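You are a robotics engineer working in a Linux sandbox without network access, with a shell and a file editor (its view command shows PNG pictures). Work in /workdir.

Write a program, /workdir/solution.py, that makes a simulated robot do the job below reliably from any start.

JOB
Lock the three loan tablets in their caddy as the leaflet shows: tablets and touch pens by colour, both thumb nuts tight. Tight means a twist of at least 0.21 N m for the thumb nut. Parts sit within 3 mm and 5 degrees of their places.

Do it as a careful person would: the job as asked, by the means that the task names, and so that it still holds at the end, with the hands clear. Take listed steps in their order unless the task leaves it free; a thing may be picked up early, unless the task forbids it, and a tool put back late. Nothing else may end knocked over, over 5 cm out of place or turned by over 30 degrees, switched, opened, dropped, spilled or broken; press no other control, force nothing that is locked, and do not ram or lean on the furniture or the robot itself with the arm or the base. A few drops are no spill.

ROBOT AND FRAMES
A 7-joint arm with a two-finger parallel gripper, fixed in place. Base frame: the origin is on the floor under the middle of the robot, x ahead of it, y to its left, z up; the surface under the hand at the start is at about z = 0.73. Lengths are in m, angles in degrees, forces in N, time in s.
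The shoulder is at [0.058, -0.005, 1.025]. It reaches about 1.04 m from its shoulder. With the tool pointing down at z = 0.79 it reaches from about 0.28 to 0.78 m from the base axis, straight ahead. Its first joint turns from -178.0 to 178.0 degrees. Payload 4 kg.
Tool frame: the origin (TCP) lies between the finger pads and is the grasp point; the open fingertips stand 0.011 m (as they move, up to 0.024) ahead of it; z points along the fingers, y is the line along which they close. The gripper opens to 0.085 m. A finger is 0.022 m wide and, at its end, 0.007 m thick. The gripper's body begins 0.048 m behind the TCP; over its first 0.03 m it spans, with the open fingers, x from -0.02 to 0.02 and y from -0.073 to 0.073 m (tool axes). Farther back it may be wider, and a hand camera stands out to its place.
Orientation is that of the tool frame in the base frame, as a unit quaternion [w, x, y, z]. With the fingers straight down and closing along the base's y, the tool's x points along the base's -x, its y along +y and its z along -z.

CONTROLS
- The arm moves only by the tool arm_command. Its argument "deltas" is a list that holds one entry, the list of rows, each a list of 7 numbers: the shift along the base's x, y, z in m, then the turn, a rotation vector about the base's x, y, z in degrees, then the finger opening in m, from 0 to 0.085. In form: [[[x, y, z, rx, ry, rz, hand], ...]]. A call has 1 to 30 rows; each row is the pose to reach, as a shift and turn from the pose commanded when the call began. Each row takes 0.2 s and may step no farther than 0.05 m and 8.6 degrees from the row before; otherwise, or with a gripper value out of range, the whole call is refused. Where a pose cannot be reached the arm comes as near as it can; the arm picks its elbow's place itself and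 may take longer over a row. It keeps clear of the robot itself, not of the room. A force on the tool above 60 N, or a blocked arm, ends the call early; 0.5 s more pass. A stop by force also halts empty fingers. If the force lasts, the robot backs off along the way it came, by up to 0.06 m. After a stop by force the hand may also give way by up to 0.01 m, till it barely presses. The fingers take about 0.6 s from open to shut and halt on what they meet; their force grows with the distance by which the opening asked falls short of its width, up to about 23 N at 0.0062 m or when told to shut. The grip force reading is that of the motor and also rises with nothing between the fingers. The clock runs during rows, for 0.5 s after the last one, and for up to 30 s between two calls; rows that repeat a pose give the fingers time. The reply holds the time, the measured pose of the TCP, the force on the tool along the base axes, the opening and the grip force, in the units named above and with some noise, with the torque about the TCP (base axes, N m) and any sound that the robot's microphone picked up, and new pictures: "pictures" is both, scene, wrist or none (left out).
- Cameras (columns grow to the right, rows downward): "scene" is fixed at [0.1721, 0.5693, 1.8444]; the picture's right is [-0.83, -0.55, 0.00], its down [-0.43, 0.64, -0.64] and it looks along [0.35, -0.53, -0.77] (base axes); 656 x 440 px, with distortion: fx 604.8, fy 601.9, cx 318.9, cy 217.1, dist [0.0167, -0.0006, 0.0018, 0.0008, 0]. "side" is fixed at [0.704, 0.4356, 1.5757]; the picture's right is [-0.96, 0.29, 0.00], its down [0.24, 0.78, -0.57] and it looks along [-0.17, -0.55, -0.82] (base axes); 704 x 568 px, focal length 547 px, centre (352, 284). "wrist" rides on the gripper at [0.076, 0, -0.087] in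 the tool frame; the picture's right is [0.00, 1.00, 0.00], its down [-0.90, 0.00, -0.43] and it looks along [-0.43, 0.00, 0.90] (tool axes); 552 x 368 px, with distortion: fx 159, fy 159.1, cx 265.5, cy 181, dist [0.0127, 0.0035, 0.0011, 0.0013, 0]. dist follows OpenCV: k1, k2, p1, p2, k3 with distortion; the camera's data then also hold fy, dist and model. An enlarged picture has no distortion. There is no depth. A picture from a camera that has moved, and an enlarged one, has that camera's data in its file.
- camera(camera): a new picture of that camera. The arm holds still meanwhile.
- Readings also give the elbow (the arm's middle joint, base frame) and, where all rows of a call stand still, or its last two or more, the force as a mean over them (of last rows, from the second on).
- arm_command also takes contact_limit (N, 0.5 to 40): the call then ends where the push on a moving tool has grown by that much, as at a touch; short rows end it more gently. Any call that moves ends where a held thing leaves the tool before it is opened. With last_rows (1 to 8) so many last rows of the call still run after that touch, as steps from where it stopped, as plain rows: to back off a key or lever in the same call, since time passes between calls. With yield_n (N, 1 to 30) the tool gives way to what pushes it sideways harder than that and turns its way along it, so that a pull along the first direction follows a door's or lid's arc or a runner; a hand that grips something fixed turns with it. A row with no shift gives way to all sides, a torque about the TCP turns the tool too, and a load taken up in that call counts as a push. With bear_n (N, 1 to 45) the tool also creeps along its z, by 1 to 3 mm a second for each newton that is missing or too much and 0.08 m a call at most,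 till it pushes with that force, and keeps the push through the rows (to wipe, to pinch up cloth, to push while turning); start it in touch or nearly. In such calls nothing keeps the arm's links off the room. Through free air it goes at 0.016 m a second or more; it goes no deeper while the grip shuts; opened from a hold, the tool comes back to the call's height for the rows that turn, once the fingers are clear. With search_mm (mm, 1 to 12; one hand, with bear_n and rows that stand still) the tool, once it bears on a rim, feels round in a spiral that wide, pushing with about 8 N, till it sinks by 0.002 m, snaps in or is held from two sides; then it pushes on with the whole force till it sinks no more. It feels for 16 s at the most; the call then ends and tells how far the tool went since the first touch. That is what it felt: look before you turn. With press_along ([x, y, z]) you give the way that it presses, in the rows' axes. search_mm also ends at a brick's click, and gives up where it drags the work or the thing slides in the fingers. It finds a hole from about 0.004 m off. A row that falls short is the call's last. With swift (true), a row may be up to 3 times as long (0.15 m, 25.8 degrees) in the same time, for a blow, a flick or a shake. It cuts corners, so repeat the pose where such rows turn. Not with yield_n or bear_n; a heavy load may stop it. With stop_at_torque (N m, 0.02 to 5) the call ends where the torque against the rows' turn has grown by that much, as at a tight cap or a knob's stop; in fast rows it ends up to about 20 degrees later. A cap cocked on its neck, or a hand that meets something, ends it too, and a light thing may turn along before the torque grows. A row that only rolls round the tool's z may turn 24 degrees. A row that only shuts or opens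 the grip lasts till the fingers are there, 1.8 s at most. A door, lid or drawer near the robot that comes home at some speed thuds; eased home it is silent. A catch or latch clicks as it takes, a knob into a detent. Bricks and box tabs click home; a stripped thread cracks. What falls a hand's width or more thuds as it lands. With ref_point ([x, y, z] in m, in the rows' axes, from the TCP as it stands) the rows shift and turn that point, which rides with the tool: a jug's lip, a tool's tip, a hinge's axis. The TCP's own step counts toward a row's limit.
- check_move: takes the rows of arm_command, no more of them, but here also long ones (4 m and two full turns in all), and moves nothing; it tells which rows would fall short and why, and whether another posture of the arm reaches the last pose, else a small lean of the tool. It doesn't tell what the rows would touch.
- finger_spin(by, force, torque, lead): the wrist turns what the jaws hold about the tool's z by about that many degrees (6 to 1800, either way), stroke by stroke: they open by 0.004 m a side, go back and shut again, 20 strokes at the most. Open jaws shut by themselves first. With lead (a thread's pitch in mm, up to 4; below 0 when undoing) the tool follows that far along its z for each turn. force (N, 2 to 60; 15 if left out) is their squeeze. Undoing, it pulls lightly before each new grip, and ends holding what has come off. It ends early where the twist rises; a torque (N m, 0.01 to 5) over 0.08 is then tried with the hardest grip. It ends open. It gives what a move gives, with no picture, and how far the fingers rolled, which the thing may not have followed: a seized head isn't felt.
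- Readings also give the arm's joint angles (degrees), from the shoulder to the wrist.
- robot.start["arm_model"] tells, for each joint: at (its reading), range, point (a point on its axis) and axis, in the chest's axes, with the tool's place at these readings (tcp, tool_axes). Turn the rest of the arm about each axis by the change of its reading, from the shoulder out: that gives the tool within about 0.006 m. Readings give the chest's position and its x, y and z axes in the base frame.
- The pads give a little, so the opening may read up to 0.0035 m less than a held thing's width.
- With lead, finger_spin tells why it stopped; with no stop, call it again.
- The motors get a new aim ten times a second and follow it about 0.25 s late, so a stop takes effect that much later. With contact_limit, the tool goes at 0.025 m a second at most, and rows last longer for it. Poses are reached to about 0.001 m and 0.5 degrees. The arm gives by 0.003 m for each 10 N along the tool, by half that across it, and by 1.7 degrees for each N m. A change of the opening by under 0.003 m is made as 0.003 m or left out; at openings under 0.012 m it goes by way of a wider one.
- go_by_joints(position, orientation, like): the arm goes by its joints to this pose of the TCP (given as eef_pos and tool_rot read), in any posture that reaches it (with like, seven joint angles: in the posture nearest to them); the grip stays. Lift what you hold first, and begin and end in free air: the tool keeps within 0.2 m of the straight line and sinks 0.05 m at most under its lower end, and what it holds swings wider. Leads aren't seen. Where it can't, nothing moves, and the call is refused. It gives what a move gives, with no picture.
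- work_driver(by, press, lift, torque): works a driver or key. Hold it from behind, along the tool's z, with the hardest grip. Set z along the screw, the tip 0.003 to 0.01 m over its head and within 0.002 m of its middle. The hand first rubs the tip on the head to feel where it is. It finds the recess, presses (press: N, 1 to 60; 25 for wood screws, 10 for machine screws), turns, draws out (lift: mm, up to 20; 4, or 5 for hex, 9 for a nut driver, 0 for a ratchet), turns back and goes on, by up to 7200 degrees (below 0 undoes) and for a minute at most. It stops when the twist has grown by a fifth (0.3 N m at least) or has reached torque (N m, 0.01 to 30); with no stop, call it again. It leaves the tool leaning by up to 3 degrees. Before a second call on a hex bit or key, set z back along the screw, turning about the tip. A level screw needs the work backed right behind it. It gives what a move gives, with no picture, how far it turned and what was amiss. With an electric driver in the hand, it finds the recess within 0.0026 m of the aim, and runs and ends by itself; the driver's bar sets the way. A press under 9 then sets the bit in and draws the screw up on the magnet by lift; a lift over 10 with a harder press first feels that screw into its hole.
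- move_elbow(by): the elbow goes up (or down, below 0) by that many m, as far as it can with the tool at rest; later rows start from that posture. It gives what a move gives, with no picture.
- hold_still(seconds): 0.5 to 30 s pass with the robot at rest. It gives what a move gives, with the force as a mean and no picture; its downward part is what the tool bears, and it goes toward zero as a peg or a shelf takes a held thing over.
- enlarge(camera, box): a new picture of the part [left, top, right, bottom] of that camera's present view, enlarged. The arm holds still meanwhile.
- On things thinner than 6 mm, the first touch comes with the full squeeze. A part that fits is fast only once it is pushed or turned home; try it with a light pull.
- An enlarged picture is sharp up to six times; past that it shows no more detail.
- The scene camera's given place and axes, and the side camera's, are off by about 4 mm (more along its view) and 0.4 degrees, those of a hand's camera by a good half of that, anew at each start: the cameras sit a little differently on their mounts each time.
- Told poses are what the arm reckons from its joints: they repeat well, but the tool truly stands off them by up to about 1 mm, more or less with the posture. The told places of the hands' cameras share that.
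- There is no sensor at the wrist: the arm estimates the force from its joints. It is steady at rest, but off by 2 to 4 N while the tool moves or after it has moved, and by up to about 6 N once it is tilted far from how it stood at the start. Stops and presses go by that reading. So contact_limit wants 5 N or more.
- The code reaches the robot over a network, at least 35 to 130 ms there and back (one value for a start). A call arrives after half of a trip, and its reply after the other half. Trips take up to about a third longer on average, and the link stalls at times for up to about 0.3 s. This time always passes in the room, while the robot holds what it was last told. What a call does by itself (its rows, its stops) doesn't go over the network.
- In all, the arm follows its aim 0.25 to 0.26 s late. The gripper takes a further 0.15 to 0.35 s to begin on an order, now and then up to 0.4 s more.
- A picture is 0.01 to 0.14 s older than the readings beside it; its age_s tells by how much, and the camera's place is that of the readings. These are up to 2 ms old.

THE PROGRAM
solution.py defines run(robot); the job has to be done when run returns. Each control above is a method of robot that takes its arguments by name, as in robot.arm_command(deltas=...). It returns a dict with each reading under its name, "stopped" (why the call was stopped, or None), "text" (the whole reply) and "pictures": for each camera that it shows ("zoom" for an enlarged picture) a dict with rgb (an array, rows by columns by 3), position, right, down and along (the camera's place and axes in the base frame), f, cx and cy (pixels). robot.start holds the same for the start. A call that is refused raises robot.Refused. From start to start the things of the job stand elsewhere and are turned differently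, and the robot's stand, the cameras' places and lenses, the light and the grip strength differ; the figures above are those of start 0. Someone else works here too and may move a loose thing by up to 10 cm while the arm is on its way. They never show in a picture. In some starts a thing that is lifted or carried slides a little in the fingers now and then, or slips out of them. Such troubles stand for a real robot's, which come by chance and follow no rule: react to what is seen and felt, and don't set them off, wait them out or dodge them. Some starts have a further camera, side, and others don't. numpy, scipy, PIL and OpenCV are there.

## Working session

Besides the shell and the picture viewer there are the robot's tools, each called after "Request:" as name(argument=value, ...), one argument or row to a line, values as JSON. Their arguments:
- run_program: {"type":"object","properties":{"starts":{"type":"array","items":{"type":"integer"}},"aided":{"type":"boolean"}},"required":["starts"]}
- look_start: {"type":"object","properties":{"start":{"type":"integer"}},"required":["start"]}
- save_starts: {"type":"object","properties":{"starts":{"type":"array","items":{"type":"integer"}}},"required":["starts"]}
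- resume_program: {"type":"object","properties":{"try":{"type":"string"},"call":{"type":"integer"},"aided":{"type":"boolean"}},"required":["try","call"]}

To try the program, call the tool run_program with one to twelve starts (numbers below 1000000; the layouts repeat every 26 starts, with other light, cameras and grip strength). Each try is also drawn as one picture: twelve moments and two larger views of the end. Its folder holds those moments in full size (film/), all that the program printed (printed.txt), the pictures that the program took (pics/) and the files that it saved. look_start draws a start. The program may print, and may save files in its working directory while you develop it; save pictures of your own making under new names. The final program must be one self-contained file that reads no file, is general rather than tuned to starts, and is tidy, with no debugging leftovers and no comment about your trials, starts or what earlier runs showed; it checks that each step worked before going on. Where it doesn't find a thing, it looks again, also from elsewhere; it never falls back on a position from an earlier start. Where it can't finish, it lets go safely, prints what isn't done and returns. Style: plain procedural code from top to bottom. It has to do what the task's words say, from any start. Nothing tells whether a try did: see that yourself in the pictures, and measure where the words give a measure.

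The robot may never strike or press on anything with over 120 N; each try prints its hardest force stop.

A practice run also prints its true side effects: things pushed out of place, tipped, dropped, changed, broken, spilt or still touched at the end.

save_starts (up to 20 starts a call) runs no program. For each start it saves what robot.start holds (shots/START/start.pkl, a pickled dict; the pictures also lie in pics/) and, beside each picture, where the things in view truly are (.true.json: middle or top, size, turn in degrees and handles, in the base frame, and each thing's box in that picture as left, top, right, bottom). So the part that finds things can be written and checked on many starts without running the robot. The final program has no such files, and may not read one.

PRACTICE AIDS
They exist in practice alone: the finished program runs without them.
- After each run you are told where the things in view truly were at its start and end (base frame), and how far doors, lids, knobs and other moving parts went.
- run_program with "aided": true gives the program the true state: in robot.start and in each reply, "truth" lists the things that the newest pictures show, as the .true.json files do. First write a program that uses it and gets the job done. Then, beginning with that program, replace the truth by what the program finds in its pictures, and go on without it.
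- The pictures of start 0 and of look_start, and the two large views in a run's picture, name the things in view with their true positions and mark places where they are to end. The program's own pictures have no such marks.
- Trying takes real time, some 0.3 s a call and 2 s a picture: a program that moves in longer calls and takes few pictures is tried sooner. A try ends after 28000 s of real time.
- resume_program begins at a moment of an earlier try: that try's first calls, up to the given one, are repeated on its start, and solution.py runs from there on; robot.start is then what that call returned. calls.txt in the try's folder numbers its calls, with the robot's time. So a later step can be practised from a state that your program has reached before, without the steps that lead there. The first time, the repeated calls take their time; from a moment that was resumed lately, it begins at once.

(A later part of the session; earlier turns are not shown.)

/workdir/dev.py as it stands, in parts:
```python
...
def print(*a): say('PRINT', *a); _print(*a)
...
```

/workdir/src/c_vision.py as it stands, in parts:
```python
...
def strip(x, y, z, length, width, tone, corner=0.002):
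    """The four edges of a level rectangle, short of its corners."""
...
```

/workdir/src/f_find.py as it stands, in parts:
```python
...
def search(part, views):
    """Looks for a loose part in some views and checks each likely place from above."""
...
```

Request:
run_program(
  starts=[28,30,32,34,35,37,38,39,40,42,43,45],
  aided=true,
)

```text
start 28: the program ran to its end; ended at 1827 s after 650 calls; force stops 0; side effects: none; picture: runs/033_start28/film.png
truly, at the start (base frame, m): caddy base middle [0.606, -0.114, 0.815], turned -88.0 degrees; loan tablet middle [0.605, 0.183, 0.803], turned -90.0 degrees; loan tablet middle [0.605, 0.215, 0.803], turned -90.0 degrees; loan tablet middle [0.605, 0.248, 0.803], turned -90.0 degrees; divider middle [0.605, 0.28, 0.776], turned -90.0 degrees; divider middle [0.605, 0.307, 0.776], turned -90.0 degrees; divider middle [0.605, 0.334, 0.776], turned -90.0 degrees; divider middle [0.605, 0.361, 0.776], turned -90.0 degrees; touch pen middle [0.63, 0.42, 0.789], turned -90.0 degrees; touch pen middle [0.67, 0.42, 0.789], turned -90.0 degrees; touch pen middle [0.71, 0.42, 0.789], turned -90.0 degrees; lock bar middle [0.659, 0.066, 0.736], turned 172.0 degrees; spacer sleeve middle [0.565, 0.413, 0.748], turned -84.0 degrees; spacer sleeve middle [0.463, 0.388, 0.748], turned 166.0 degrees; thumb nut middle [0.302, 0.068, 0.737], turned 4.0 degrees; thumb nut middle [0.433, 0.052, 0.737], turned -160.0 degrees
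truly, at the end (base frame, m): caddy base middle [0.607, -0.114, 0.815], turned -88.0 degrees; loan tablet middle [0.621, -0.113, 0.805], turned -88.0 degrees; loan tablet middle [0.622, -0.153, 0.805], turned -88.0 degrees; loan tablet middle [0.62, -0.073, 0.805], turned -88.0 degrees; divider middle [0.62, -0.093, 0.778], turned -88.0 degrees; divider middle [0.621, -0.133, 0.778], turned -88.0 degrees; divider middle [0.619, -0.053, 0.778], turned -88.0 degrees; divider middle [0.623, -0.173, 0.778], turned -88.0 degrees; touch pen middle [0.495, -0.158, 0.791], turned -118.0 degrees; touch pen middle [0.492, -0.078, 0.791], turned -133.0 degrees; touch pen middle [0.494, -0.117, 0.791], turned -118.0 degrees; lock bar middle [0.621, -0.113, 0.882], turned 92.0 degrees; spacer sleeve middle [0.624, -0.201, 0.858], turned -141.0 degrees; spacer sleeve middle [0.617, -0.025, 0.858], turned 117.0 degrees; thumb nut middle [0.618, -0.025, 0.895], turned 0.0 degrees; thumb nut middle [0.624, -0.201, 0.895], turned -178.0 degrees
Done: the tablets are locked in their caddy.

start 30: the program ran to its end; ended at 1678 s after 628 calls; force stops 0; side effects: none; picture: runs/033_start30/film.png
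truly, at the start (base frame, m): caddy base middle [0.62, -0.118, 0.815], turned -88.0 degrees; loan tablet middle [0.605, 0.183, 0.803], turned -90.0 degrees; loan tablet middle [0.605, 0.215, 0.803], turned -90.0 degrees; loan tablet middle [0.605, 0.248, 0.803], turned -90.0 degrees; divider middle [0.605, 0.28, 0.776], turned -90.0 degrees; divider middle [0.605, 0.307, 0.776], turned -90.0 degrees; divider middle [0.605, 0.334, 0.776], turned -90.0 degrees; divider middle [0.605, 0.361, 0.776], turned -90.0 degrees; touch pen middle [0.63, 0.42, 0.789], turned -90.0 degrees; touch pen middle [0.67, 0.42, 0.789], turned -90.0 degrees; touch pen middle [0.71, 0.42, 0.789], turned -90.0 degrees; lock bar middle [0.612, 0.034, 0.736], turned 2.0 degrees; spacer sleeve middle [0.502, 0.077, 0.748], turned 164.0 degrees; spacer sleeve middle [0.55, 0.087, 0.748], turned 37.0 degrees; thumb nut middle [0.45, 0.079, 0.737], turned -114.0 degrees; thumb nut middle [0.437, 0.026, 0.737], turned 175.0 degrees
truly, at the end (base frame, m): caddy base middle [0.62, -0.118, 0.815], turned -88.0 degrees; loan tablet middle [0.635, -0.117, 0.805], turned -88.0 degrees; loan tablet middle [0.636, -0.158, 0.805], turned -88.0 degrees; loan tablet middle [0.634, -0.078, 0.805], turned -88.0 degrees; divider middle [0.604, 0.268, 0.794], turned -90.0 degrees; divider middle [0.635, -0.137, 0.778], turned -88.0 degrees; divider middle [0.632, -0.058, 0.778], turned -88.0 degrees; divider middle [0.636, -0.177, 0.778], turned -88.0 degrees; touch pen middle [0.508, -0.161, 0.791], turned -118.0 degrees; touch pen middle [0.505, -0.081, 0.791], turned -133.0 degrees; touch pen middle [0.507, -0.122, 0.791], turned -118.0 degrees; lock bar middle [0.634, -0.118, 0.882], turned -89.0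 degrees; spacer sleeve middle [0.632, -0.03, 0.858], turned 153.0 degrees; spacer sleeve middle [0.637, -0.206, 0.858], turned 8.0 degrees; thumb nut middle [0.637, -0.205, 0.895], turned -137.0 degrees; thumb nut middle [0.632, -0.03, 0.895], turned -177.0 degrees
divider: the arm was stopped on its way (stopped in row 7: the held thing left the tool; the commanded pose is now the measured one)
divider: the fingers shut on nothing
divider: it was not found
Done: the tablets are locked in their caddy.

start 32: the program ran to its end; ended at 1873 s after 668 calls; force stops 0; side effects: none; picture: runs/033_start32/film.png
truly, at the start (base frame, m): caddy base middle [0.565, -0.172, 0.815], turned -92.0 degrees; loan tablet middle [0.605, 0.133, 0.803], turned -90.0 degrees; loan tablet middle [0.605, 0.165, 0.803], turned -90.0 degrees; loan tablet middle [0.605, 0.198, 0.803], turned -90.0 degrees; divider middle [0.605, 0.23, 0.776], turned -90.0 degrees; divider middle [0.605, 0.257, 0.776], turned -90.0 degrees; divider middle [0.605, 0.284, 0.776], turned -90.0 degrees; divider middle [0.605, 0.311, 0.776], turned -90.0 degrees; touch pen middle [0.63, 0.37, 0.789], turned -90.0 degrees; touch pen middle [0.67, 0.37, 0.789], turned -90.0 degrees; touch pen middle [0.71, 0.37, 0.789], turned -90.0 degrees; lock bar middle [0.654, 0.028, 0.736], turned -20.0 degrees; spacer sleeve middle [0.743, 0.212, 0.748], turned 162.0 degrees; spacer sleeve middle [0.377, 0.19, 0.748], turned -103.0 degrees; thumb nut middle [0.418, 0.105, 0.737], turned -11.0 degrees; thumb nut middle [0.467, -0.011, 0.737], turned -33.0 degrees
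truly, at the end (base frame, m): caddy base middle [0.561, -0.174, 0.815], turned -93.0 degrees; loan tablet middle [0.575, -0.175, 0.805], turned -92.0 degrees; loan tablet middle [0.573, -0.215, 0.805], turned -92.0 degrees; loan tablet middle [0.575, -0.135, 0.805], turned -93.0 degrees; divider middle [0.576, -0.155, 0.778], turned -93.0 degrees; divider middle [0.574, -0.195, 0.778], turned -93.0 degrees; divider middle [0.577, -0.115, 0.778], turned -93.0 degrees; divider middle [0.572, -0.235, 0.778], turned -93.0 degrees; touch pen middle [0.445, -0.209, 0.791], turned -123.0 degrees; touch pen middle [0.449, -0.129, 0.791], turned -137.0 degrees; touch pen middle [0.446, -0.169, 0.791], turned -124.0 degrees; lock bar middle [0.654, 0.028, 0.736], turned -20.0 degrees; spacer sleeve middle [0.743, 0.212, 0.748], turned 162.0 degrees; spacer sleeve middle [0.57, -0.263, 0.858], turned -146.0 degrees; thumb nut middle [0.418, 0.105, 0.737], turned -11.0 degrees; thumb nut middle [0.467, -0.011, 0.737], turned -33.0 degrees
sleeve: it does not go in
sleeve: it does not go in
sleeve: it does not go in
sleeve: it does not go in
sleeve: it does not go in
sleeve: it does not go in
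Not done: sleeve: it does not stay upright

start 34: the program ran to its end; ended at 1798 s after 639 calls; force stops 0; side effects: none; picture: runs/033_start34/film.png
truly, at the start (base frame, m): caddy base middle [0.649, -0.213, 0.815], turned -86.0 degrees; loan tablet middle [0.655, 0.083, 0.803], turned -90.0 degrees; loan tablet middle [0.655, 0.115, 0.803], turned -90.0 degrees; loan tablet middle [0.655, 0.148, 0.803], turned -90.0 degrees; divider middle [0.655, 0.18, 0.776], turned -90.0 degrees; divider middle [0.655, 0.207, 0.776], turned -90.0 degrees; divider middle [0.655, 0.234, 0.776], turned -90.0 degrees; divider middle [0.655, 0.261, 0.776], turned -90.0 degrees; touch pen middle [0.68, 0.32, 0.789], turned -90.0 degrees; touch pen middle [0.72, 0.32, 0.789], turned -90.0 degrees; touch pen middle [0.76, 0.32, 0.789], turned -90.0 degrees; lock bar middle [0.627, -0.049, 0.736], turned -6.0 degrees; spacer sleeve middle [0.452, 0.151, 0.748], turned -150.0 degrees; spacer sleeve middle [0.549, 0.311, 0.748], turned -166.0 degrees; thumb nut middle [0.538, 0.037, 0.737], turned 14.0 degrees; thumb nut middle [0.59, 0.031, 0.737], turned -87.0 degrees
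truly, at the end (base frame, m): caddy base middle [0.649, -0.213, 0.815], turned -86.0 degrees; loan tablet middle [0.664, -0.213, 0.805], turned -86.0 degrees; loan tablet middle [0.666, -0.252, 0.805], turned -86.0 degrees; loan tablet middle [0.661, -0.173, 0.805], turned -86.0 degrees; divider middle [0.662, -0.193, 0.778], turned -86.0 degrees; divider middle [0.664, -0.233, 0.778], turned -86.0 degrees; divider middle [0.659, -0.152, 0.778], turned -86.0 degrees; divider middle [0.667, -0.272, 0.778], turned -86.0 degrees; touch pen middle [0.539, -0.261, 0.791], turned -117.0 degrees; touch pen middle [0.533, -0.182, 0.791], turned -131.0 degrees; touch pen middle [0.536, -0.222, 0.791], turned -118.0 degrees; lock bar middle [0.663, -0.213, 0.882], turned -86.0 degrees; spacer sleeve middle [0.669, -0.3, 0.858], turned 175.0 degrees; spacer sleeve middle [0.658, -0.125, 0.858], turned 149.0 degrees; thumb nut middle [0.657, -0.125, 0.895], turned -34.0 degrees; thumb nut middle [0.669, -0.3, 0.895], turned -164.0 degrees
Done: the tablets are locked in their caddy.

start 35: the program ran to its end; ended at 1683 s after 633 calls; force stops 0; side effects: none; picture: runs/033_start35/film.png
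truly, at the start (base frame, m): caddy base middle [0.649, -0.155, 0.815], turned -92.0 degrees; loan tablet middle [0.655, 0.133, 0.803], turned -90.0 degrees; loan tablet middle [0.655, 0.165, 0.803], turned -90.0 degrees; loan tablet middle [0.655, 0.198, 0.803], turned -90.0 degrees; divider middle [0.655, 0.23, 0.776], turned -90.0 degrees; divider middle [0.655, 0.257, 0.776], turned -90.0 degrees; divider middle [0.655, 0.284, 0.776], turned -90.0 degrees; divider middle [0.655, 0.311, 0.776], turned -90.0 degrees; touch pen middle [0.68, 0.37, 0.789], turned -90.0 degrees; touch pen middle [0.72, 0.37, 0.789], turned -90.0 degrees; touch pen middle [0.76, 0.37, 0.789], turned -90.0 degrees; lock bar middle [0.632, 0.019, 0.736], turned 0.0 degrees; spacer sleeve middle [0.609, 0.338, 0.748], turned 140.0 degrees; spacer sleeve middle [0.457, 0.168, 0.748], turned -69.0 degrees; thumb nut middle [0.465, -0.013, 0.737], turned 20.0 degrees; thumb nut middle [0.516, 0.071, 0.737], turned -84.0 degrees
truly, at the end (base frame, m): caddy base middle [0.65, -0.155, 0.815], turned -92.0 degrees; loan tablet middle [0.664, -0.156, 0.805], turned -92.0 degrees; loan tablet middle [0.663, -0.196, 0.805], turned -92.0 degrees; loan tablet middle [0.666, -0.116, 0.805], turned -92.0 degrees; divider middle [0.665, -0.135, 0.778], turned -92.0 degrees; divider middle [0.663, -0.175, 0.778], turned -92.0 degrees; divider middle [0.666, -0.096, 0.778], turned -92.0 degrees; divider middle [0.662, -0.215, 0.778], turned -92.0 degrees; touch pen middle [0.535, -0.19, 0.791], turned -123.0 degrees; touch pen middle [0.538, -0.111, 0.791], turned -138.0 degrees; touch pen middle [0.536, -0.151, 0.791], turned -122.0 degrees; lock bar middle [0.664, -0.155, 0.882], turned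 -92.0 degrees; spacer sleeve middle [0.661, -0.244, 0.858], turned 34.0 degrees; spacer sleeve middle [0.667, -0.068, 0.858], turned -102.0 degrees; thumb nut middle [0.661, -0.243, 0.895], turned 17.0 degrees; thumb nut middle [0.667, -0.067, 0.895], turned -89.0 degrees
Done: the tablets are locked in their caddy.

start 37: the program ran to its end; ended at 1694 s after 624 calls; force stops 0; side effects: none; picture: runs/033_start37/film.png
truly, at the start (base frame, m): caddy base middle [0.557, -0.118, 0.815], turned -97.0 degrees; loan tablet middle [0.605, 0.183, 0.803], turned -90.0 degrees; loan tablet middle [0.605, 0.215, 0.803], turned -90.0 degrees; loan tablet middle [0.605, 0.248, 0.803], turned -90.0 degrees; divider middle [0.605, 0.28, 0.776], turned -90.0 degrees; divider middle [0.605, 0.307, 0.776], turned -90.0 degrees; divider middle [0.605, 0.334, 0.776], turned -90.0 degrees; divider middle [0.605, 0.361, 0.776], turned -90.0 degrees; touch pen middle [0.63, 0.42, 0.789], turned -90.0 degrees; touch pen middle [0.67, 0.42, 0.789], turned -90.0 degrees; touch pen middle [0.71, 0.42, 0.789], turned -90.0 degrees; lock bar middle [0.537, 0.037, 0.736], turned 3.0 degrees; spacer sleeve middle [0.365, -0.049, 0.748], turned -28.0 degrees; spacer sleeve middle [0.441, 0.336, 0.748], turned -55.0 degrees; thumb nut middle [0.357, 0.034, 0.737], turned -124.0 degrees; thumb nut middle [0.673, 0.058, 0.737], turned 5.0 degrees
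truly, at the end (base frame, m): caddy base middle [0.558, -0.119, 0.815], turned -97.0 degrees; loan tablet middle [0.571, -0.121, 0.805], turned -97.0 degrees; loan tablet middle [0.565, -0.16, 0.805], turned -97.0 degrees; loan tablet middle [0.576, -0.081, 0.805], turned -97.0 degrees; divider middle [0.574, -0.101, 0.778], turned -97.0 degrees; divider middle [0.569, -0.14, 0.778], turned -97.0 degrees; divider middle [0.579, -0.061, 0.778], turned -97.0 degrees; divider middle [0.563, -0.18, 0.778], turned -97.0 degrees; touch pen middle [0.44, -0.144, 0.791], turned -127.0 degrees; touch pen middle [0.45, -0.064, 0.791], turned -128.0 degrees; touch pen middle [0.445, -0.104, 0.791], turned -128.0 degrees; lock bar middle [0.571, -0.121, 0.882], turned -97.0 degrees; spacer sleeve middle [0.56, -0.208, 0.858], turned -36.0 degrees; spacer sleeve middle [0.583, -0.034, 0.858], turned -109.0 degrees; thumb nut middle [0.583, -0.033, 0.895], turned -126.0 degrees; thumb nut middle [0.56, -0.208, 0.895], turned -6.0 degrees
Done: the tablets are locked in their caddy.

start 38: the program ran to its end; ended at 1732 s after 636 calls; force stops 0; side effects: none; picture: runs/033_start38/film.png
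truly, at the start (base frame, m): caddy base middle [0.529, -0.148, 0.815], turned -92.0 degrees; loan tablet middle [0.605, 0.133, 0.803], turned -90.0 degrees; loan tablet middle [0.605, 0.165, 0.803], turned -90.0 degrees; loan tablet middle [0.605, 0.198, 0.803], turned -90.0 degrees; divider middle [0.605, 0.23, 0.776], turned -90.0 degrees; divider middle [0.605, 0.257, 0.776], turned -90.0 degrees; divider middle [0.605, 0.284, 0.776], turned -90.0 degrees; divider middle [0.605, 0.311, 0.776], turned -90.0 degrees; touch pen middle [0.63, 0.37, 0.789], turned -90.0 degrees; touch pen middle [0.67, 0.37, 0.789], turned -90.0 degrees; touch pen middle [0.71, 0.37, 0.789], turned -90.0 degrees; lock bar middle [0.527, 0.004, 0.736], turned -2.0 degrees; spacer sleeve middle [0.416, 0.306, 0.748], turned 99.0 degrees; spacer sleeve middle [0.724, 0.011, 0.748], turned -133.0 degrees; thumb nut middle [0.352, -0.005, 0.737], turned -142.0 degrees; thumb nut middle [0.576, 0.074, 0.737], turned 155.0 degrees
truly, at the end (base frame, m): caddy base middle [0.529, -0.147, 0.815], turned -92.0 degrees; loan tablet middle [0.544, -0.147, 0.805], turned -92.0 degrees; loan tablet middle [0.542, -0.187, 0.805], turned -92.0 degrees; loan tablet middle [0.545, -0.107, 0.805], turned -92.0 degrees; divider middle [0.544, -0.127, 0.778], turned -92.0 degrees; divider middle [0.542, -0.168, 0.778], turned -92.0 degrees; divider middle [0.545, -0.087, 0.778], turned -92.0 degrees; divider middle [0.54, -0.208, 0.778], turned -92.0 degrees; touch pen middle [0.413, -0.182, 0.791], turned -123.0 degrees; touch pen middle [0.417, -0.102, 0.791], turned -138.0 degrees; touch pen middle [0.416, -0.142, 0.791], turned -122.0 degrees; lock bar middle [0.543, -0.147, 0.882], turned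 -92.0 degrees; spacer sleeve middle [0.54, -0.236, 0.858], turned 22.0 degrees; spacer sleeve middle [0.546, -0.059, 0.858], turned -136.0 degrees; thumb nut middle [0.546, -0.06, 0.895], turned -137.0 degrees; thumb nut middle [0.54, -0.235, 0.895], turned 116.0 degrees
Done: the tablets are locked in their caddy.

start 39: the program ran to its end; ended at 1868 s after 703 calls; force stops 0; side effects: none; picture: runs/033_start39/film.png
truly, at the start (base frame, m): caddy base middle [0.656, -0.109, 0.815], turned -91.0 degrees; loan tablet middle [0.655, 0.183, 0.803], turned -90.0 degrees; loan tablet middle [0.655, 0.215, 0.803], turned -90.0 degrees; loan tablet middle [0.655, 0.248, 0.803], turned -90.0 degrees; divider middle [0.655, 0.28, 0.776], turned -90.0 degrees; divider middle [0.655, 0.307, 0.776], turned -90.0 degrees; divider middle [0.655, 0.334, 0.776], turned -90.0 degrees; divider middle [0.655, 0.361, 0.776], turned -90.0 degrees; touch pen middle [0.68, 0.42, 0.789], turned -90.0 degrees; touch pen middle [0.72, 0.42, 0.789], turned -90.0 degrees; touch pen middle [0.76, 0.42, 0.789], turned -90.0 degrees; lock bar middle [0.703, 0.034, 0.736], turned 2.0 degrees; spacer sleeve middle [0.605, 0.416, 0.748], turned 63.0 degrees; spacer sleeve middle [0.614, 0.127, 0.748], turned -135.0 degrees; thumb nut middle [0.529, 0.126, 0.737], turned 39.0 degrees; thumb nut middle [0.536, 0.068, 0.737], turned -92.0 degrees
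truly, at the end (base frame, m): caddy base middle [0.657, -0.109, 0.815], turned -91.0 degrees; loan tablet middle [0.671, -0.109, 0.805], turned -91.0 degrees; loan tablet middle [0.671, -0.15, 0.805], turned -91.0 degrees; loan tablet middle [0.672, -0.07, 0.805], turned -91.0 degrees; divider middle [0.672, -0.089, 0.778], turned -91.0 degrees; divider middle [0.671, -0.129, 0.778], turned -91.0 degrees; divider middle [0.672, -0.049, 0.778], turned -91.0 degrees; divider middle [0.67, -0.169, 0.778], turned -91.0 degrees; touch pen middle [0.543, -0.147, 0.791], turned -121.0 degrees; touch pen middle [0.544, -0.067, 0.791], turned -121.0 degrees; touch pen middle [0.543, -0.108, 0.791], turned -106.0 degrees; lock bar middle [0.671, -0.11, 0.882], turned -91.0 degrees; spacer sleeve middle [0.67, -0.197, 0.858], turned 15.0 degrees; spacer sleeve middle [0.672, -0.021, 0.858], turned -152.0 degrees; thumb nut middle [0.67, -0.197, 0.895], turned 8.0 degrees; thumb nut middle [0.672, -0.021, 0.895], turned -104.0 degrees
divider: the arm was stopped on its way (stopped in row 6: the arm was blocked; the commanded pose is now the measured one)
thumb nut: it is no longer where it was
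Done: the tablets are locked in their caddy.

start 40: the program ran to its end; ended at 954 s after 362 calls; force stops 0; side effects: none; picture: runs/033_start40/film.png
truly, at the start (base frame, m): caddy base middle [0.619, -0.227, 0.815], turned -85.0 degrees; loan tablet middle [0.605, 0.083, 0.803], turned -90.0 degrees; loan tablet middle [0.605, 0.115, 0.803], turned -90.0 degrees; loan tablet middle [0.605, 0.148, 0.803], turned -90.0 degrees; divider middle [0.605, 0.18, 0.776], turned -90.0 degrees; divider middle [0.605, 0.207, 0.776], turned -90.0 degrees; divider middle [0.605, 0.234, 0.776], turned -90.0 degrees; divider middle [0.605, 0.261, 0.776], turned -90.0 degrees; touch pen middle [0.63, 0.32, 0.789], turned -90.0 degrees; touch pen middle [0.67, 0.32, 0.789], turned -90.0 degrees; touch pen middle [0.71, 0.32, 0.789], turned -90.0 degrees; lock bar middle [0.347, -0.109, 0.736], turned -105.0 degrees; spacer sleeve middle [0.46, 0.092, 0.748], turned 105.0 degrees; spacer sleeve middle [0.76, 0.302, 0.748], turned -162.0 degrees; thumb nut middle [0.431, -0.007, 0.737], turned 101.0 degrees; thumb nut middle [0.615, -0.001, 0.737], turned 102.0 degrees
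truly, at the end (base frame, m): caddy base middle [0.616, -0.227, 0.815], turned -84.0 degrees; loan tablet middle [0.605, 0.083, 0.803], turned -90.0 degrees; loan tablet middle [0.605, 0.115, 0.803], turned -90.0 degrees; loan tablet middle [0.605, 0.148, 0.803], turned -90.0 degrees; divider middle [0.605, 0.18, 0.776], turned -90.0 degrees; divider middle [0.605, 0.207, 0.776], turned -90.0 degrees; divider middle [0.528, -0.099, 0.746], turned 96.0 degrees; divider middle [0.635, -0.285, 0.778], turned -84.0 degrees; touch pen middle [0.63, 0.32, 0.789], turned -90.0 degrees; touch pen middle [0.67, 0.32, 0.789], turned -90.0 degrees; touch pen middle [0.71, 0.32, 0.789], turned -90.0 degrees; lock bar middle [0.347, -0.109, 0.736], turned -105.0 degrees; spacer sleeve middle [0.46, 0.092, 0.748], turned 105.0 degrees; spacer sleeve middle [0.76, 0.302, 0.748], turned -162.0 degrees; thumb nut middle [0.431, -0.007, 0.737], turned 101.0 degrees; thumb nut middle [0.615, -0.001, 0.737], turned 102.0 degrees
divider: it does not go into its slot
divider: it does not go into its slot
divider: it does not go into its slot
divider: it was not found
divider: it was not found
divider: it was not found
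Not done: divider: it was not found

start 42: the program ran to its end; ended at 2204 s after 799 calls; force stops 0; side effects: none; picture: runs/033_start42/film.png
truly, at the start (base frame, m): caddy base middle [0.586, -0.032, 0.815], turned -79.0 degrees; loan tablet middle [0.605, 0.233, 0.803], turned -90.0 degrees; loan tablet middle [0.605, 0.265, 0.803], turned -90.0 degrees; loan tablet middle [0.605, 0.298, 0.803], turned -90.0 degrees; divider middle [0.605, 0.33, 0.776], turned -90.0 degrees; divider middle [0.605, 0.357, 0.776], turned -90.0 degrees; divider middle [0.605, 0.384, 0.776], turned -90.0 degrees; divider middle [0.605, 0.411, 0.776], turned -90.0 degrees; touch pen middle [0.63, 0.47, 0.789], turned -90.0 degrees; touch pen middle [0.67, 0.47, 0.789], turned -90.0 degrees; touch pen middle [0.71, 0.47, 0.789], turned -90.0 degrees; lock bar middle [0.607, 0.155, 0.736], turned -2.0 degrees; spacer sleeve middle [0.362, 0.32, 0.748], turned -59.0 degrees; spacer sleeve middle [0.595, 0.447, 0.748], turned 127.0 degrees; thumb nut middle [0.426, 0.226, 0.737], turned 112.0 degrees; thumb nut middle [0.395, 0.157, 0.737], turned -88.0 degrees
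truly, at the end (base frame, m): caddy base middle [0.587, -0.035, 0.815], turned -78.0 degrees; loan tablet middle [0.6, -0.031, 0.805], turned -78.0 degrees; loan tablet middle [0.608, -0.071, 0.805], turned -78.0 degrees; loan tablet middle [0.592, 0.007, 0.805], turned -78.0 degrees; divider middle [0.597, -0.012, 0.778], turned -78.0 degrees; divider middle [0.605, -0.051, 0.778], turned -78.0 degrees; divider middle [0.588, 0.027, 0.778], turned -78.0 degrees; divider middle [0.613, -0.09, 0.778], turned -78.0 degrees; touch pen middle [0.485, -0.097, 0.791], turned -137.0 degrees; touch pen middle [0.468, -0.019, 0.791], turned -123.0 degrees; touch pen middle [0.476, -0.058, 0.791], turned -94.0 degrees; lock bar middle [0.601, -0.032, 0.882], turned -78.0 degrees; spacer sleeve middle [0.583, 0.055, 0.858], turned -98.0 degrees; spacer sleeve middle [0.619, -0.118, 0.858], turned 48.0 degrees; thumb nut middle [0.619, -0.118, 0.895], turned 65.0 degrees; thumb nut middle [0.583, 0.054, 0.895], turned -90.0 degrees
sleeve: the arm was stopped on its way (stopped in row 6: the held thing left the tool; the commanded pose is now the measured one)
sleeve: it does not go in
sleeve: it does not go in
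thumb nut: it is no longer where it was
Done: the tablets are locked in their caddy.

start 43: the program ran to its end; ended at 1765 s after 645 calls; force stops 0; side effects: none; picture: runs/033_start43/film.png
truly, at the start (base frame, m): caddy base middle [0.685, -0.126, 0.815], turned -90.0 degrees; loan tablet middle [0.655, 0.133, 0.803], turned -90.0 degrees; loan tablet middle [0.655, 0.165, 0.803], turned -90.0 degrees; loan tablet middle [0.655, 0.198, 0.803], turned -90.0 degrees; divider middle [0.655, 0.23, 0.776], turned -90.0 degrees; divider middle [0.655, 0.257, 0.776], turned -90.0 degrees; divider middle [0.655, 0.284, 0.776], turned -90.0 degrees; divider middle [0.655, 0.311, 0.776], turned -90.0 degrees; touch pen middle [0.68, 0.37, 0.789], turned -90.0 degrees; touch pen middle [0.72, 0.37, 0.789], turned -90.0 degrees; touch pen middle [0.76, 0.37, 0.789], turned -90.0 degrees; lock bar middle [0.393, -0.067, 0.736], turned -113.0 degrees; spacer sleeve middle [0.427, 0.286, 0.748], turned -51.0 degrees; spacer sleeve middle [0.576, 0.361, 0.748], turned -63.0 degrees; thumb nut middle [0.557, 0.015, 0.737], turned -100.0 degrees; thumb nut middle [0.684, 0.078, 0.737], turned -6.0 degrees
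truly, at the end (base frame, m): caddy base middle [0.686, -0.126, 0.815], turned -91.0 degrees; loan tablet middle [0.699, -0.126, 0.805], turned -91.0 degrees; loan tablet middle [0.7, -0.166, 0.805], turned -91.0 degrees; loan tablet middle [0.701, -0.086, 0.805], turned -91.0 degrees; divider middle [0.701, -0.106, 0.778], turned -91.0 degrees; divider middle [0.7, -0.146, 0.778], turned -91.0 degrees; divider middle [0.701, -0.066, 0.778], turned -91.0 degrees; divider middle [0.699, -0.186, 0.778], turned -91.0 degrees; touch pen middle [0.572, -0.165, 0.791], turned -123.0 degrees; touch pen middle [0.573, -0.084, 0.791], turned -135.0 degrees; touch pen middle [0.573, -0.124, 0.791], turned -123.0 degrees; lock bar middle [0.701, -0.126, 0.882], turned 89.0 degrees; spacer sleeve middle [0.702, -0.038, 0.858], turned -99.0 degrees; spacer sleeve middle [0.699, -0.214, 0.858], turned -134.0 degrees; thumb nut middle [0.699, -0.214, 0.895], turned -85.0 degrees; thumb nut middle [0.701, -0.038, 0.895], turned -50.0 degrees
Done: the tablets are locked in their caddy.

start 45: the program ran to its end; ended at 1868 s after 686 calls; force stops 0; side effects: none; picture: runs/033_start45/film.png
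truly, at the start (base frame, m): caddy base middle [0.629, -0.184, 0.815], turned -90.0 degrees; loan tablet middle [0.655, 0.133, 0.803], turned -90.0 degrees; loan tablet middle [0.655, 0.165, 0.803], turned -90.0 degrees; loan tablet middle [0.655, 0.198, 0.803], turned -90.0 degrees; divider middle [0.655, 0.23, 0.776], turned -90.0 degrees; divider middle [0.655, 0.257, 0.776], turned -90.0 degrees; divider middle [0.655, 0.284, 0.776], turned -90.0 degrees; divider middle [0.655, 0.311, 0.776], turned -90.0 degrees; touch pen middle [0.68, 0.37, 0.789], turned -90.0 degrees; touch pen middle [0.72, 0.37, 0.789], turned -90.0 degrees; touch pen middle [0.76, 0.37, 0.789], turned -90.0 degrees; lock bar middle [0.683, -0.012, 0.736], turned -169.0 degrees; spacer sleeve middle [0.573, 0.073, 0.748], turned 163.0 degrees; spacer sleeve middle [0.413, 0.128, 0.748], turned -74.0 degrees; thumb nut middle [0.485, -0.033, 0.737], turned -138.0 degrees; thumb nut middle [0.504, 0.04, 0.737], turned -71.0 degrees
truly, at the end (base frame, m): caddy base middle [0.63, -0.184, 0.815], turned -90.0 degrees; loan tablet middle [0.644, -0.185, 0.805], turned -90.0 degrees; loan tablet middle [0.643, -0.224, 0.805], turned -90.0 degrees; loan tablet middle [0.643, -0.144, 0.805], turned -90.0 degrees; divider middle [0.643, -0.164, 0.778], turned -90.0 degrees; divider middle [0.643, -0.204, 0.778], turned -90.0 degrees; divider middle [0.643, -0.125, 0.778], turned -90.0 degrees; divider middle [0.643, -0.244, 0.778], turned -90.0 degrees; touch pen middle [0.516, -0.224, 0.791], turned -121.0 degrees; touch pen middle [0.516, -0.143, 0.791], turned -138.0 degrees; touch pen middle [0.516, -0.183, 0.791], turned -120.0 degrees; lock bar middle [0.643, -0.184, 0.882], turned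 90.0 degrees; spacer sleeve middle [0.643, -0.273, 0.858], turned 124.0 degrees; spacer sleeve middle [0.644, -0.097, 0.858], turned -104.0 degrees; thumb nut middle [0.644, -0.096, 0.895], turned -166.0 degrees; thumb nut middle [0.643, -0.272, 0.895], turned -90.0 degrees
lock bar: the arm was stopped on its way (stopped in row 13: the held thing left the tool; the commanded pose is now the measured one)
Done: the tablets are locked in their caddy.
```

```bash
cd /workdir; cat > ev.sh <<'EOF'
#!/bin/sh
# big events of a run: sh ev.sh 033
for d in runs/$1_start*; do echo "== ${d##*start} $(grep -m1 'taken gap' $d/dev.txt | sed 's/.*F /F /')"; python3 - $d <<'PY'
import re,sys
for l in open(sys.argv[1]+'/dev.txt'):
    if 'PRINT' in l or 'SOUND' in l or 'PUT' in l: print(l.strip()[:130])
    elif 'SLID' in l and 'square_up' not in l:
        m=re.search(r'TRUE \[([^\]]*)\]',l)
        if m and max(abs(float(x)) for x in m.group(1).split())>8: print(l.strip()[:170])
PY
done
EOF
sh ev.sh 033
```

```text
== 28 F 21.0 call 27
1826.7 PRINT Done: the tablets are locked in their caddy.
== 30 F 24.4 call 27
265.1       SLID #103 divider ['install', 'lift', 'move'] z 914 TRUE [  0.6  18.1 -77.2] tilt 19 [2.8, -0.8, 1.7] 0.0
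265.1 PRINT divider: the arm was stopped on its way (stopped in row 7: the held thing left the tool; the commanded pose is now the
302.0 PRINT divider: the fingers shut on nothing
319.3 PRINT divider: it was not found
1677.2 PRINT Done: the tablets are locked in their caddy.
== 32 F 33.9 call 27
953.6 PRINT sleeve: it does not go in
960.4   PUT BACK
1111.3 PRINT sleeve: it does not go in
1118.3   PUT BACK
1280.4 PRINT sleeve: it does not go in
1285.2   PUT BACK
1436.4 PRINT sleeve: it does not go in
1443.4   PUT BACK
1601.2 PRINT sleeve: it does not go in
1606.2   PUT BACK
1769.1 PRINT sleeve: it does not go in
1775.8   PUT BACK
1872.8 PRINT Not done: sleeve: it does not stay upright
== 34 F 20.1 call 27
1797.8 PRINT Done: the tablets are locked in their caddy.
== 35 F 28.6 call 27
1682.4 PRINT Done: the tablets are locked in their caddy.
== 37 F 33.0 call 27
1693.2 PRINT Done: the tablets are locked in their caddy.
== 38 F 28.3 call 27
1731.4 PRINT Done: the tablets are locked in their caddy.
== 39 F 35.9 call 27
264.1 PRINT divider: the arm was stopped on its way (stopped in row 6: the arm was blocked; the commanded pose is now the measured
1034.1 PRINT thumb nut: it is no longer where it was
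1867.6 PRINT Done: the tablets are locked in their caddy.
== 40 F 19.7 call 27
294.5       SLID #109 divider ['insert_plate', 'slot_in', 'move'] z 858 TRUE [-8.2 -0.4  0. ] tilt 2 [0.7, 0.7, -0.3] 0.0038
304.4       SLID #111 divider ['slot_in', 'wiggle_down', 'push'] z 840 TRUE [-9.4 -0.1 -0.3] tilt 0 [1.6, 1.7, 3.6] 0.0038
309.2       SLID #112 divider ['insert_plate', 'slot_in', 'push'] z 831 TRUE [-11.9  -0.5   0.1] tilt 8 [-0.8, 1.8, 7.0] 0.0038
332.1       SLID #123 divider ['insert_plate', 'slot_in', 'move'] z 858 TRUE [-11.3   0.   -0.8] tilt 2 [1.5, 0.5, -0.5] 0.0038
342.1       SLID #125 divider ['slot_in', 'wiggle_down', 'push'] z 839 TRUE [-13.1   0.1  -0.4] tilt 0 [2.5, 1.7, 4.2] 0.0038
346.8       SLID #126 divider ['insert_plate', 'slot_in', 'push'] z 830 TRUE [-16.   -0.7   0.2] tilt 8 [-2.7, 0.6, 6.4] 0.0038
367.7       SLID #136 divider ['insert_plate', 'slot_in', 'move'] z 858 TRUE [-14.1   0.3   0.3] tilt 2 [0.4, 1.3, -1.5] 0.0038
377.7       SLID #138 divider ['slot_in', 'wiggle_down', 'push'] z 840 TRUE [-16.9  -0.1  -4.4] tilt 3 [2.9, 0.7, 4.5] 0.0038
382.5       SLID #139 divider ['insert_plate', 'slot_in', 'push'] z 834 TRUE [-18.5  -0.1  -3.4] tilt 9 [-3.5, 0.6, 11.7] 0.0038
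404.1 PRINT divider: it does not go into its slot
405.6       SLID #151 divider ['run', 'install', 'recover'] z 856 TRUE [-17.5  -0.3  -0.5] tilt 0 [0.9, 1.4, -1.9] 0.0038
433.4       SLID #160 divider ['insert_plate', 'slot_in', 'push'] z 830 TRUE [-21.4   0.4   1.6] tilt 9 [-1.7, 2.3, 5.6] 0.0038
470.6       SLID #174 divider ['insert_plate', 'slot_in', 'push'] z 830 TRUE [-21.8  -0.3   1.9] tilt 9 [-2.4, 1.8, 4.7] 0.0038
491.4       SLID #184 divider ['insert_plate', 'slot_in', 'move'] z 858 TRUE [-22.5  -0.2   0.3] tilt 2 [2.1, 1.3, -1.0] 0.0038
506.0       SLID #187 divider ['insert_plate', 'slot_in', 'push'] z 831 TRUE [-27.   -0.5   1.7] tilt 9 [-0.8, 2.1, 5.4] 0.0038
530.4       SLID #198 divider ['insert_plate', 'slot_in', 'lower'] z 845 TRUE [-28.4  -0.   -0.2] tilt 2 [1.0, 1.2, 0.6] 0.0038
537.0       SLID #199 divider ['slot_in', 'wiggle_down', 'push'] z 841 TRUE [-29.2   0.2   0.1] tilt 0 [1.6, 2.2, 5.4] 0.0038
541.8       SLID #200 divider ['insert_plate', 'slot_in', 'push'] z 830 TRUE [-32.4   0.6   3.4] tilt 10 [-1.7, 2.9, 4.8] 0.0038
562.6       SLID #210 divider ['insert_plate', 'slot_in', 'move'] z 859 TRUE [-35.6   0.3  -0.8] tilt 2 [1.4, 0.8, -0.9] 0.0038
572.6       SLID #212 divider ['slot_in', 'wiggle_down', 'push'] z 840 TRUE [-36.6  -0.4   1.1] tilt 1 [1.7, 1.8, 3.5] 0.0038
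577.4       SLID #213 divider ['insert_plate', 'slot_in', 'push'] z 829 TRUE [-39.2   0.3   5.4] tilt 10 [1.4, 1.0, 5.5] 0.0038
598.3       SLID #223 divider ['insert_plate', 'slot_in', 'move'] z 859 TRUE [-42.3   0.2  -0.2] tilt 2 [1.2, 1.1, -1.5] 0.0038
608.2       SLID #225 divider ['slot_in', 'wiggle_down', 'push'] z 840 TRUE [-43.1   0.1   1.1] tilt 0 [0.8, 1.4, 3.8] 0.0038
613.0       SLID #226 divider ['insert_plate', 'slot_in', 'push'] z 829 TRUE [-45.8   0.3   6.5] tilt 11 [-0.1, 2.4, 4.3] 0.0038
632.2 PRINT divider: it does not go into its slot
633.6       SLID #236 divider ['run', 'install', 'recover'] z 857 TRUE [-47.   -0.2  -0.4] tilt 0 [0.8, 1.2, -2.1] 0.0038
656.6       SLID #244 divider ['slot_in', 'wiggle_down', 'push'] z 840 TRUE [-47.7   0.1   1.3] tilt 0 [1.6, 1.7, 4.0] 0.0038
661.4       SLID #245 divider ['insert_plate', 'slot_in', 'push'] z 830 TRUE [-51.6  -0.3   7. ] tilt 10 [1.7, 0.4, 4.9] 0.0038
663.7       SLID #246 divider ['insert_plate', 'slot_in', 'lower'] z 827 TRUE [-52.2  -0.4   8.3] tilt 12 [0.9, 0.7, 1.3] 0.0038
692.9       SLID #257 divider ['slot_in', 'wiggle_down', 'push'] z 840 TRUE [-52.5  -0.4   1.6] tilt 0 [0.9, 2.4, 3.3] 0.0038
697.7       SLID #258 divider ['insert_plate', 'slot_in', 'push'] z 829 TRUE [-55.7  -0.1   8.1] tilt 11 [1.0, 2.8, 4.4] 0.0038
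699.9       SLID #259 divider ['insert_plate', 'slot_in', 'lower'] z 827 TRUE [-56.2   0.2  10.3] tilt 12 [0.3, 2.3, 0.8] 0.0038
719.1       SLID #268 divider ['insert_plate', 'slot_in', 'move'] z 859 TRUE [-58.4  -0.5  -0.5] tilt 2 [0.4, 0.7, -1.6] 0.0038
729.1       SLID #270 divider ['slot_in', 'wiggle_down', 'push'] z 840 TRUE [-59.2  -0.3   1.7] tilt 0 [1.0, 2.7, 3.7] 0.0038
733.9       SLID #271 divider ['insert_plate', 'slot_in', 'push'] z 829 TRUE [-62.4  -0.4   9.6] tilt 11 [1.0, 1.5, 4.9] 0.0038
736.0       SLID #272 divider ['insert_plate', 'slot_in', 'lower'] z 825 TRUE [-62.6  -0.3  12.2] tilt 13 [2.6, 2.2, 9.8] 0.0038
760.2       SLID #283 divider ['insert_plate', 'slot_in', 'lower'] z 845 TRUE [-63.8   0.2  -0.2] tilt 2 [1.9, 2.2, 0.4] 0.0038
766.7       SLID #284 divider ['slot_in', 'wiggle_down', 'push'] z 840 TRUE [-64.5  -0.1   1.2] tilt 0 [1.0, 1.5, 3.8] 0.0038
771.5       SLID #285 divider ['insert_plate', 'slot_in', 'push'] z 829 TRUE [-67.3   0.2  10.7] tilt 10 [2.3, 1.5, 5.7] 0.0038
773.7       SLID #286 divider ['insert_plate', 'slot_in', 'lower'] z 824 TRUE [-68.9  -0.4  14.1] tilt 14 [3.0, 2.7, 8.8] 0.0038
804.2       SLID #298 divider ['slot_in', 'wiggle_down', 'push'] z 840 TRUE [-72.2  -0.3   1.8] tilt 0 [2.0, 2.3, 3.9] 0.0038
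809.0       SLID #299 divider ['insert_plate', 'slot_in', 'push'] z 828 TRUE [-74.5   0.4  11.8] tilt 11 [0.7, 1.0, 5.6] 0.0038
811.2       SLID #300 divider ['insert_plate', 'slot_in', 'lower'] z 824 TRUE [-75.7   0.3  16.3] tilt 14 [4.7, 2.3, 7.6] 0.0038
833.9       SLID #311 divider ['insert_plate', 'slot_in', 'move'] z 859 TRUE [-77.1  -0.3  -1. ] tilt 2 [0.8, 1.0, -2.5] 0.0038
843.8       SLID #313 divider ['slot_in', 'wiggle_down', 'push'] z 840 TRUE [-78.5   0.    2.1] tilt 0 [0.4, 2.9, 4.5] 0.0038
848.6       SLID #314 divider ['insert_plate', 'slot_in', 'push'] z 828 TRUE [-81.2  -0.4  12.6] tilt 10 [0.7, 2.3, 4.2] 0.0038
850.8       SLID #315 divider ['insert_plate', 'slot_in', 'lower'] z 824 TRUE [-81.7   0.4  16.8] tilt 14 [3.6, 1.6, 8.5] 0.0038
869.7 PRINT divider: it does not go into its slot
871.1       SLID #325 divider ['run', 'install', 'recover'] z 857 TRUE [-83.1  -0.6   0.5] tilt 0 [0.4, 2.1, -2.2] 0.0038
894.1       SLID #333 divider ['slot_in', 'wiggle_down', 'push'] z 840 TRUE [-84.3  -0.5   2.4] tilt 0 [1.2, 1.4, 3.4] 0.0038
898.9       SLID #334 divider ['insert_plate', 'slot_in', 'push'] z 830 TRUE [-86.5   0.2  13. ] tilt 10 [1.5, 2.0, 6.1] 0.0038
901.3       SLID #335 divider ['insert_plate', 'slot_in', 'lower'] z 824 TRUE [-87.2  -0.1  21.3] tilt 16 [4.1, 2.1, 5.4] 0.0038
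911.0 PRINT divider: it was not found
932.5 PRINT divider: it was not found
953.2 PRINT divider: it was not found
953.2 PRINT Not done: divider: it was not found
== 42 F 26.0 call 27
818.8    SOUND #334 ['heard: thud']
818.8       SLID #334 sleeve ['insert', 'travel', 'move'] z 959 TRUE [  44.4   31.5 -191.9] tilt 5 [0.5, -0.6, 0.6] 0.0
818.8 PRINT sleeve: the arm was stopped on its way (stopped in row 6: the held thing left the tool; the commanded pose is now the 
820.0       SLID #335 sleeve ['run', 'install', 'recover'] z 959 TRUE [  42.8   31.5 -193. ] tilt 0 [0.1, -0.6, 0.6] 0.0
961.4 PRINT sleeve: it does not go in
966.9   PUT BACK
1130.7 PRINT sleeve: it does not go in
1135.3   PUT BACK
1785.5 PRINT thumb nut: it is no longer where it was
2204.1 PRINT Done: the tablets are locked in their caddy.
== 43 F 30.8 call 27
1765.0 PRINT Done: the tablets are locked in their caddy.
== 45 F 35.1 call 27
988.7       SLID #400 lock bar ['install', 'lift', 'move'] z 791 TRUE [  0.7  -0.5 -35.4] tilt 0 [1.7, 0.0, 1.7] 0.0
988.7 PRINT lock bar: the arm was stopped on its way (stopped in row 13: the held thing left the tool; the commanded pose is now t
1867.3 PRINT Done: the tablets are locked in their caddy.
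```

```bash
cd /workdir && awk '$1>248 && $1<335' runs/033_start40/dev.txt | cut -c1-190; echo; awk '$1>790 && $1<900' runs/033_start32/dev.txt | grep -v " #" | cut -c1-190 | head -40
```

```text
 251.9    lowered, left 2.6 [ 1.1 -0.6] F [0.2, 2.5, 4.3] call 91
 253.7       SLID #92 divider ['insert_plate', 'square_up', 'set_fingers'] z 840 TRUE [-0.9  1.8 -0.2] tilt 3 [0.4, 1.3, 0.8] 0.0122
 256.8       SLID #94 divider ['square_up', 'close_on', 'set_fingers'] z 840 TRUE [-1.5 -0.5  0.5] tilt 0 [0.2, 0.6, 1.2] 0.0038
 259.1   SQUARED [-0.9  0.  -0.8] TRUE [-2.  -0.5 -0.1] tilt 0
 259.1    v18 base [ 0.3 -0.   0.8  0. ] 0.90
 259.1    held TRUE [-4.2 -0.5 -0.1] tilt 0 q [-28.5, 34.5, -2.3, 109.0, -60.1, 17.4, 88.0]
 261.4       SLID #97 divider ['insert_plate', 'slot_in', 'move'] z 858 TRUE [-4.5  0.2 -0.4] tilt 2 [0.8, 0.0, -0.7] 0.0038
 264.8    lowered, left 0.0 [0.5 0. ] F [2.3, 1.6, 0.4] call 98
 271.4    wiggled, left 1.8 True [3.0, 1.9, 2.9]
 275.3    #100 arm_command ["stopped in row 17: the force on the tool changed by as much as was asked; the commanded pose now lies on the row's line, as far along as the tool got"]
 275.3   slot_in True left 16.9
 278.7       SLID #101 divider ['insert_plate', 'square_up', 'move'] z 862 TRUE [-5.4 -0.6 -0.2] tilt 4 [0.3, 0.9, -1.8] 0.0038
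 285.1       SLID #103 divider ['insert_plate', 'square_up', 'lower'] z 843 TRUE [-4.8  0.4  0. ] tilt 2 [0.7, 0.8, 2.7] 0.0038
 285.1    lowered, left 2.1 [ 0.9 -0.5] F [0.7, 0.8, 2.7] call 103
 286.6       SLID #104 divider ['insert_plate', 'square_up', 'set_fingers'] z 840 TRUE [-4.8 -1.6  0.4] tilt 3 [0.7, 1.3, 0.4] 0.0122
 288.2       SLID #105 divider ['insert_plate', 'square_up', 'move'] z 841 TRUE [-7.9  1.4 -0.8] tilt 4 [-0.2, 2.3, -0.2] 0.0122
 289.8       SLID #106 divider ['square_up', 'close_on', 'set_fingers'] z 841 TRUE [-5.4 -0.1  0.5] tilt 0 [0.3, 1.5, 0.7] 0.0038
 292.2   SQUARED [-0.3  0.  -0.6] TRUE [-5.3  0.  -0.6] tilt 0
 292.2    v19 base [-1.6  0.1  1.2  0.3] 0.87
 292.2    held TRUE [-7.5  0.  -0.6] tilt 0 q [-29.0, 34.6, -2.6, 108.9, -59.9, 17.6, 87.7]
 294.5       SLID #109 divider ['insert_plate', 'slot_in', 'move'] z 858 TRUE [-8.2 -0.4  0. ] tilt 2 [0.7, 0.7, -0.3] 0.0038
 297.9    lowered, left 0.1 [0.3 0.1] F [0.3, 1.4, 0.8] call 110
 304.4       SLID #111 divider ['slot_in', 'wiggle_down', 'push'] z 840 TRUE [-9.4 -0.1 -0.3] tilt 0 [1.6, 1.7, 3.6] 0.0038
 304.4    wiggled, left 0.7 True [1.6, 1.7, 3.6]
 309.2       SLID #112 divider ['insert_plate', 'slot_in', 'push'] z 831 TRUE [-11.9  -0.5   0.1] tilt 8 [-0.8, 1.8, 7.0] 0.0038
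 311.0    #113 arm_command ["stopped in row 6: the force on the tool changed by as much as was asked; the commanded pose now lies on the row's line, as far along as the tool got"]
 311.0    lowered, left 10.2 [ 1.5 -0.6] F [1.8, 1.5, 2.4] call 113
 311.0   slot_in True left 10.2
 321.0       SLID #116 divider ['insert_plate', 'square_up', 'lower'] z 844 TRUE [-10.2   0.2   1. ] tilt 3 [-0.2, 1.6, 4.7] 0.0038
 321.0    lowered, left 3.2 [ 1.  -0.3] F [-0.2, 1.6, 4.7] call 116
 323.0       SLID #117 divider ['insert_plate', 'square_up', 'set_fingers'] z 844 TRUE [-9.1  0.4 -4. ] tilt 0 [0.3, 2.5, 1.4] 0.0122
 324.6       SLID #118 divider ['insert_plate', 'square_up', 'move'] z 839 TRUE [-11.4  -0.9   1.1] tilt 0 [0.3, 1.8, 0.5] 0.0122
 327.4       SLID #120 divider ['square_up', 'close_on', 'set_fingers'] z 840 TRUE [-9.4  0.5 -0.7] tilt 0 [0.6, 0.8, 0.3] 0.0038
 329.8   SQUARED [-0.2  0.  -1.4] TRUE [-9.4 -0.4 -0.2] tilt 0
 329.8    v20 base [-0.1  0.2  0.9 -0. ] 0.90
 329.8    held TRUE [-11.6  -0.4  -0.2] tilt 0 q [-28.5, 34.5, -1.8, 109.1, -60.5, 18.0, 88.8]
 332.1       SLID #123 divider ['insert_plate', 'slot_in', 'move'] z 858 TRUE [-11.3   0.   -0.8] tilt 2 [1.5, 0.5, -0.5] 0.0038

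 792.5    v73 spot sleeve [(0.78, [739, 211]), (0.34, [416, 397]), (0.29, [493, -320]), (0.28, [534, -367])]
 800.2    v74 sleeve [2.4 0.5 0.  0. ] 0.78 TRUE [ 0.6 -0.4 -0. ] tilt 0
 800.2    v73 spot lock bar [(0.95, [652, 28])]
 804.1    v75 lock bar [-0.9 -0.1  0.   0.1] 0.93 TRUE [-1.   0.2 -0. ] tilt 0
 804.1    v73 spot thumb nut [(1.0, [417, 104]), (1.0, [466, -10]), (0.33, [716, -272]), (0.31, [643, -325])]
 808.7    v76 thumb nut [-0.4  0.1  0.   0. ] 1.00 TRUE [ 0.9  0.1 -0. ] tilt 0
 808.7    v73 spot thumb nut [(1.0, [466, -10]), (0.33, [716, -272]), (0.31, [643, -325]), (0.27, [710, -328])]
 811.7    v77 thumb nut [-0.3 -0.3  0.   0. ] 1.00 TRUE [ 0.4 -0.1 -0. ] tilt 0
 811.7    v73 spot sleeve [(0.34, [416, 397]), (0.29, [493, -320]), (0.28, [534, -367]), (0.26, [585, -355])]
 811.7    v0 spot sleeve [(0.6, [584, -293]), (0.34, [451, 393]), (0.31, [535, 333]), (0.29, [493, -319])]
 820.6    v78 sleeve [ 2.3 -2.3  0.   0. ] 0.02 TRUE [-209.7  486.2   -0. ] tilt 0
 820.6    v78 sleeve [0.  0.8 0.  0. ] 0.06 TRUE [151.5 505.1  -0. ] tilt 0
 820.6    v78 sleeve [-0.5  1.5  0.   0. ] 0.15 TRUE [-211.9  477.5   -0. ] tilt 0
 820.6    v78 sleeve [ 1.4 -0.6  0.   0. ] 0.11 TRUE [-208.9  477.5   -0. ] tilt 0
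 820.6    v78 sleeve [0.4 1.3 0.  0. ] 0.11 TRUE [-202.9  477.6   -0. ] tilt 0
 820.6    v78 sleeve [1.6 1.  0.  0. ] 0.06 TRUE [-202.   482.9   -0. ] tilt 0
 820.6    v78 sleeve [-3.3  4.9  0.   0. ] 0.00 TRUE [-199.2  484.    -0. ] tilt 0
 820.6    v78 sleeve [-3.8  0.4  0.   0. ] 0.02 TRUE [-203.6  490.4   -0. ] tilt 0
 820.6    v78 sleeve [ 0.8 -2.   0.   0. ] 0.00 TRUE [-213.1  490.8   -0. ] tilt 0
 820.6    v78 spot sleeve [(0.32, [565, -318]), (0.29, [569, -374]), (0.24, [519, -353]), (0.0, [609, -377])]
 826.9    v79 spot sleeve [(0.34, [492, -319]), (0.31, [515, -340]), (0.31, [614, 333]), (0.28, [555, -296])]
 833.2    v80 spot sleeve [(0.77, [376, 191]), (0.37, [481, 620]), (0.34, [392, 375]), (0.34, [483, 697])]
 839.1    v81 sleeve [-0.7 -0.9  0.   0. ] 0.96 TRUE [ 1.  -0.5 -0. ] tilt 0
 839.1   grip (0, 0.022, 0, 0) 30 330 ease 4.0 cpu 0.0
 844.6    v82 sleeve [ 0.1 -0.3  0.   0. ] 0.98 TRUE [ 0.8 -0.2 -0. ] tilt 0
 851.4   taken gap 0.0181 hold [0.2 0.  0.4] F 36.6 call 351
 868.4    v83 base [ 0.6 -1.3 -0.3 -0.6] 0.77
 868.4    held TRUE [ 0.1 -0.4 -0.3] tilt 0 q [-13.8, 41.9, 26.9, 64.8, -18.1, 77.2, 6.5]
 873.4    lowered, left 0.3 [ 0.  -0.2] F [-0.4, 0.5, -0.4] call 359
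 880.1    wiggled, left -0.6 True [-0.3, 1.6, -1.6]
 882.5    lowered, left 48.1 [-0.4  0.5] F [-1.4, 1.2, -0.2] call 361
 889.0    wiggled, left 6.0 True [-1.8, 3.8, 8.3]
 891.3    lowered, left 48.1 [-0.2  0.5] F [-0.5, 1.4, -1.1] call 363
 897.9    wiggled, left 6.0 True [-2.1, 3.3, 8.8]
 899.9    lowered, left 48.1 [0.  0.5] F [-2.0, 2.3, 0.2] call 365
```

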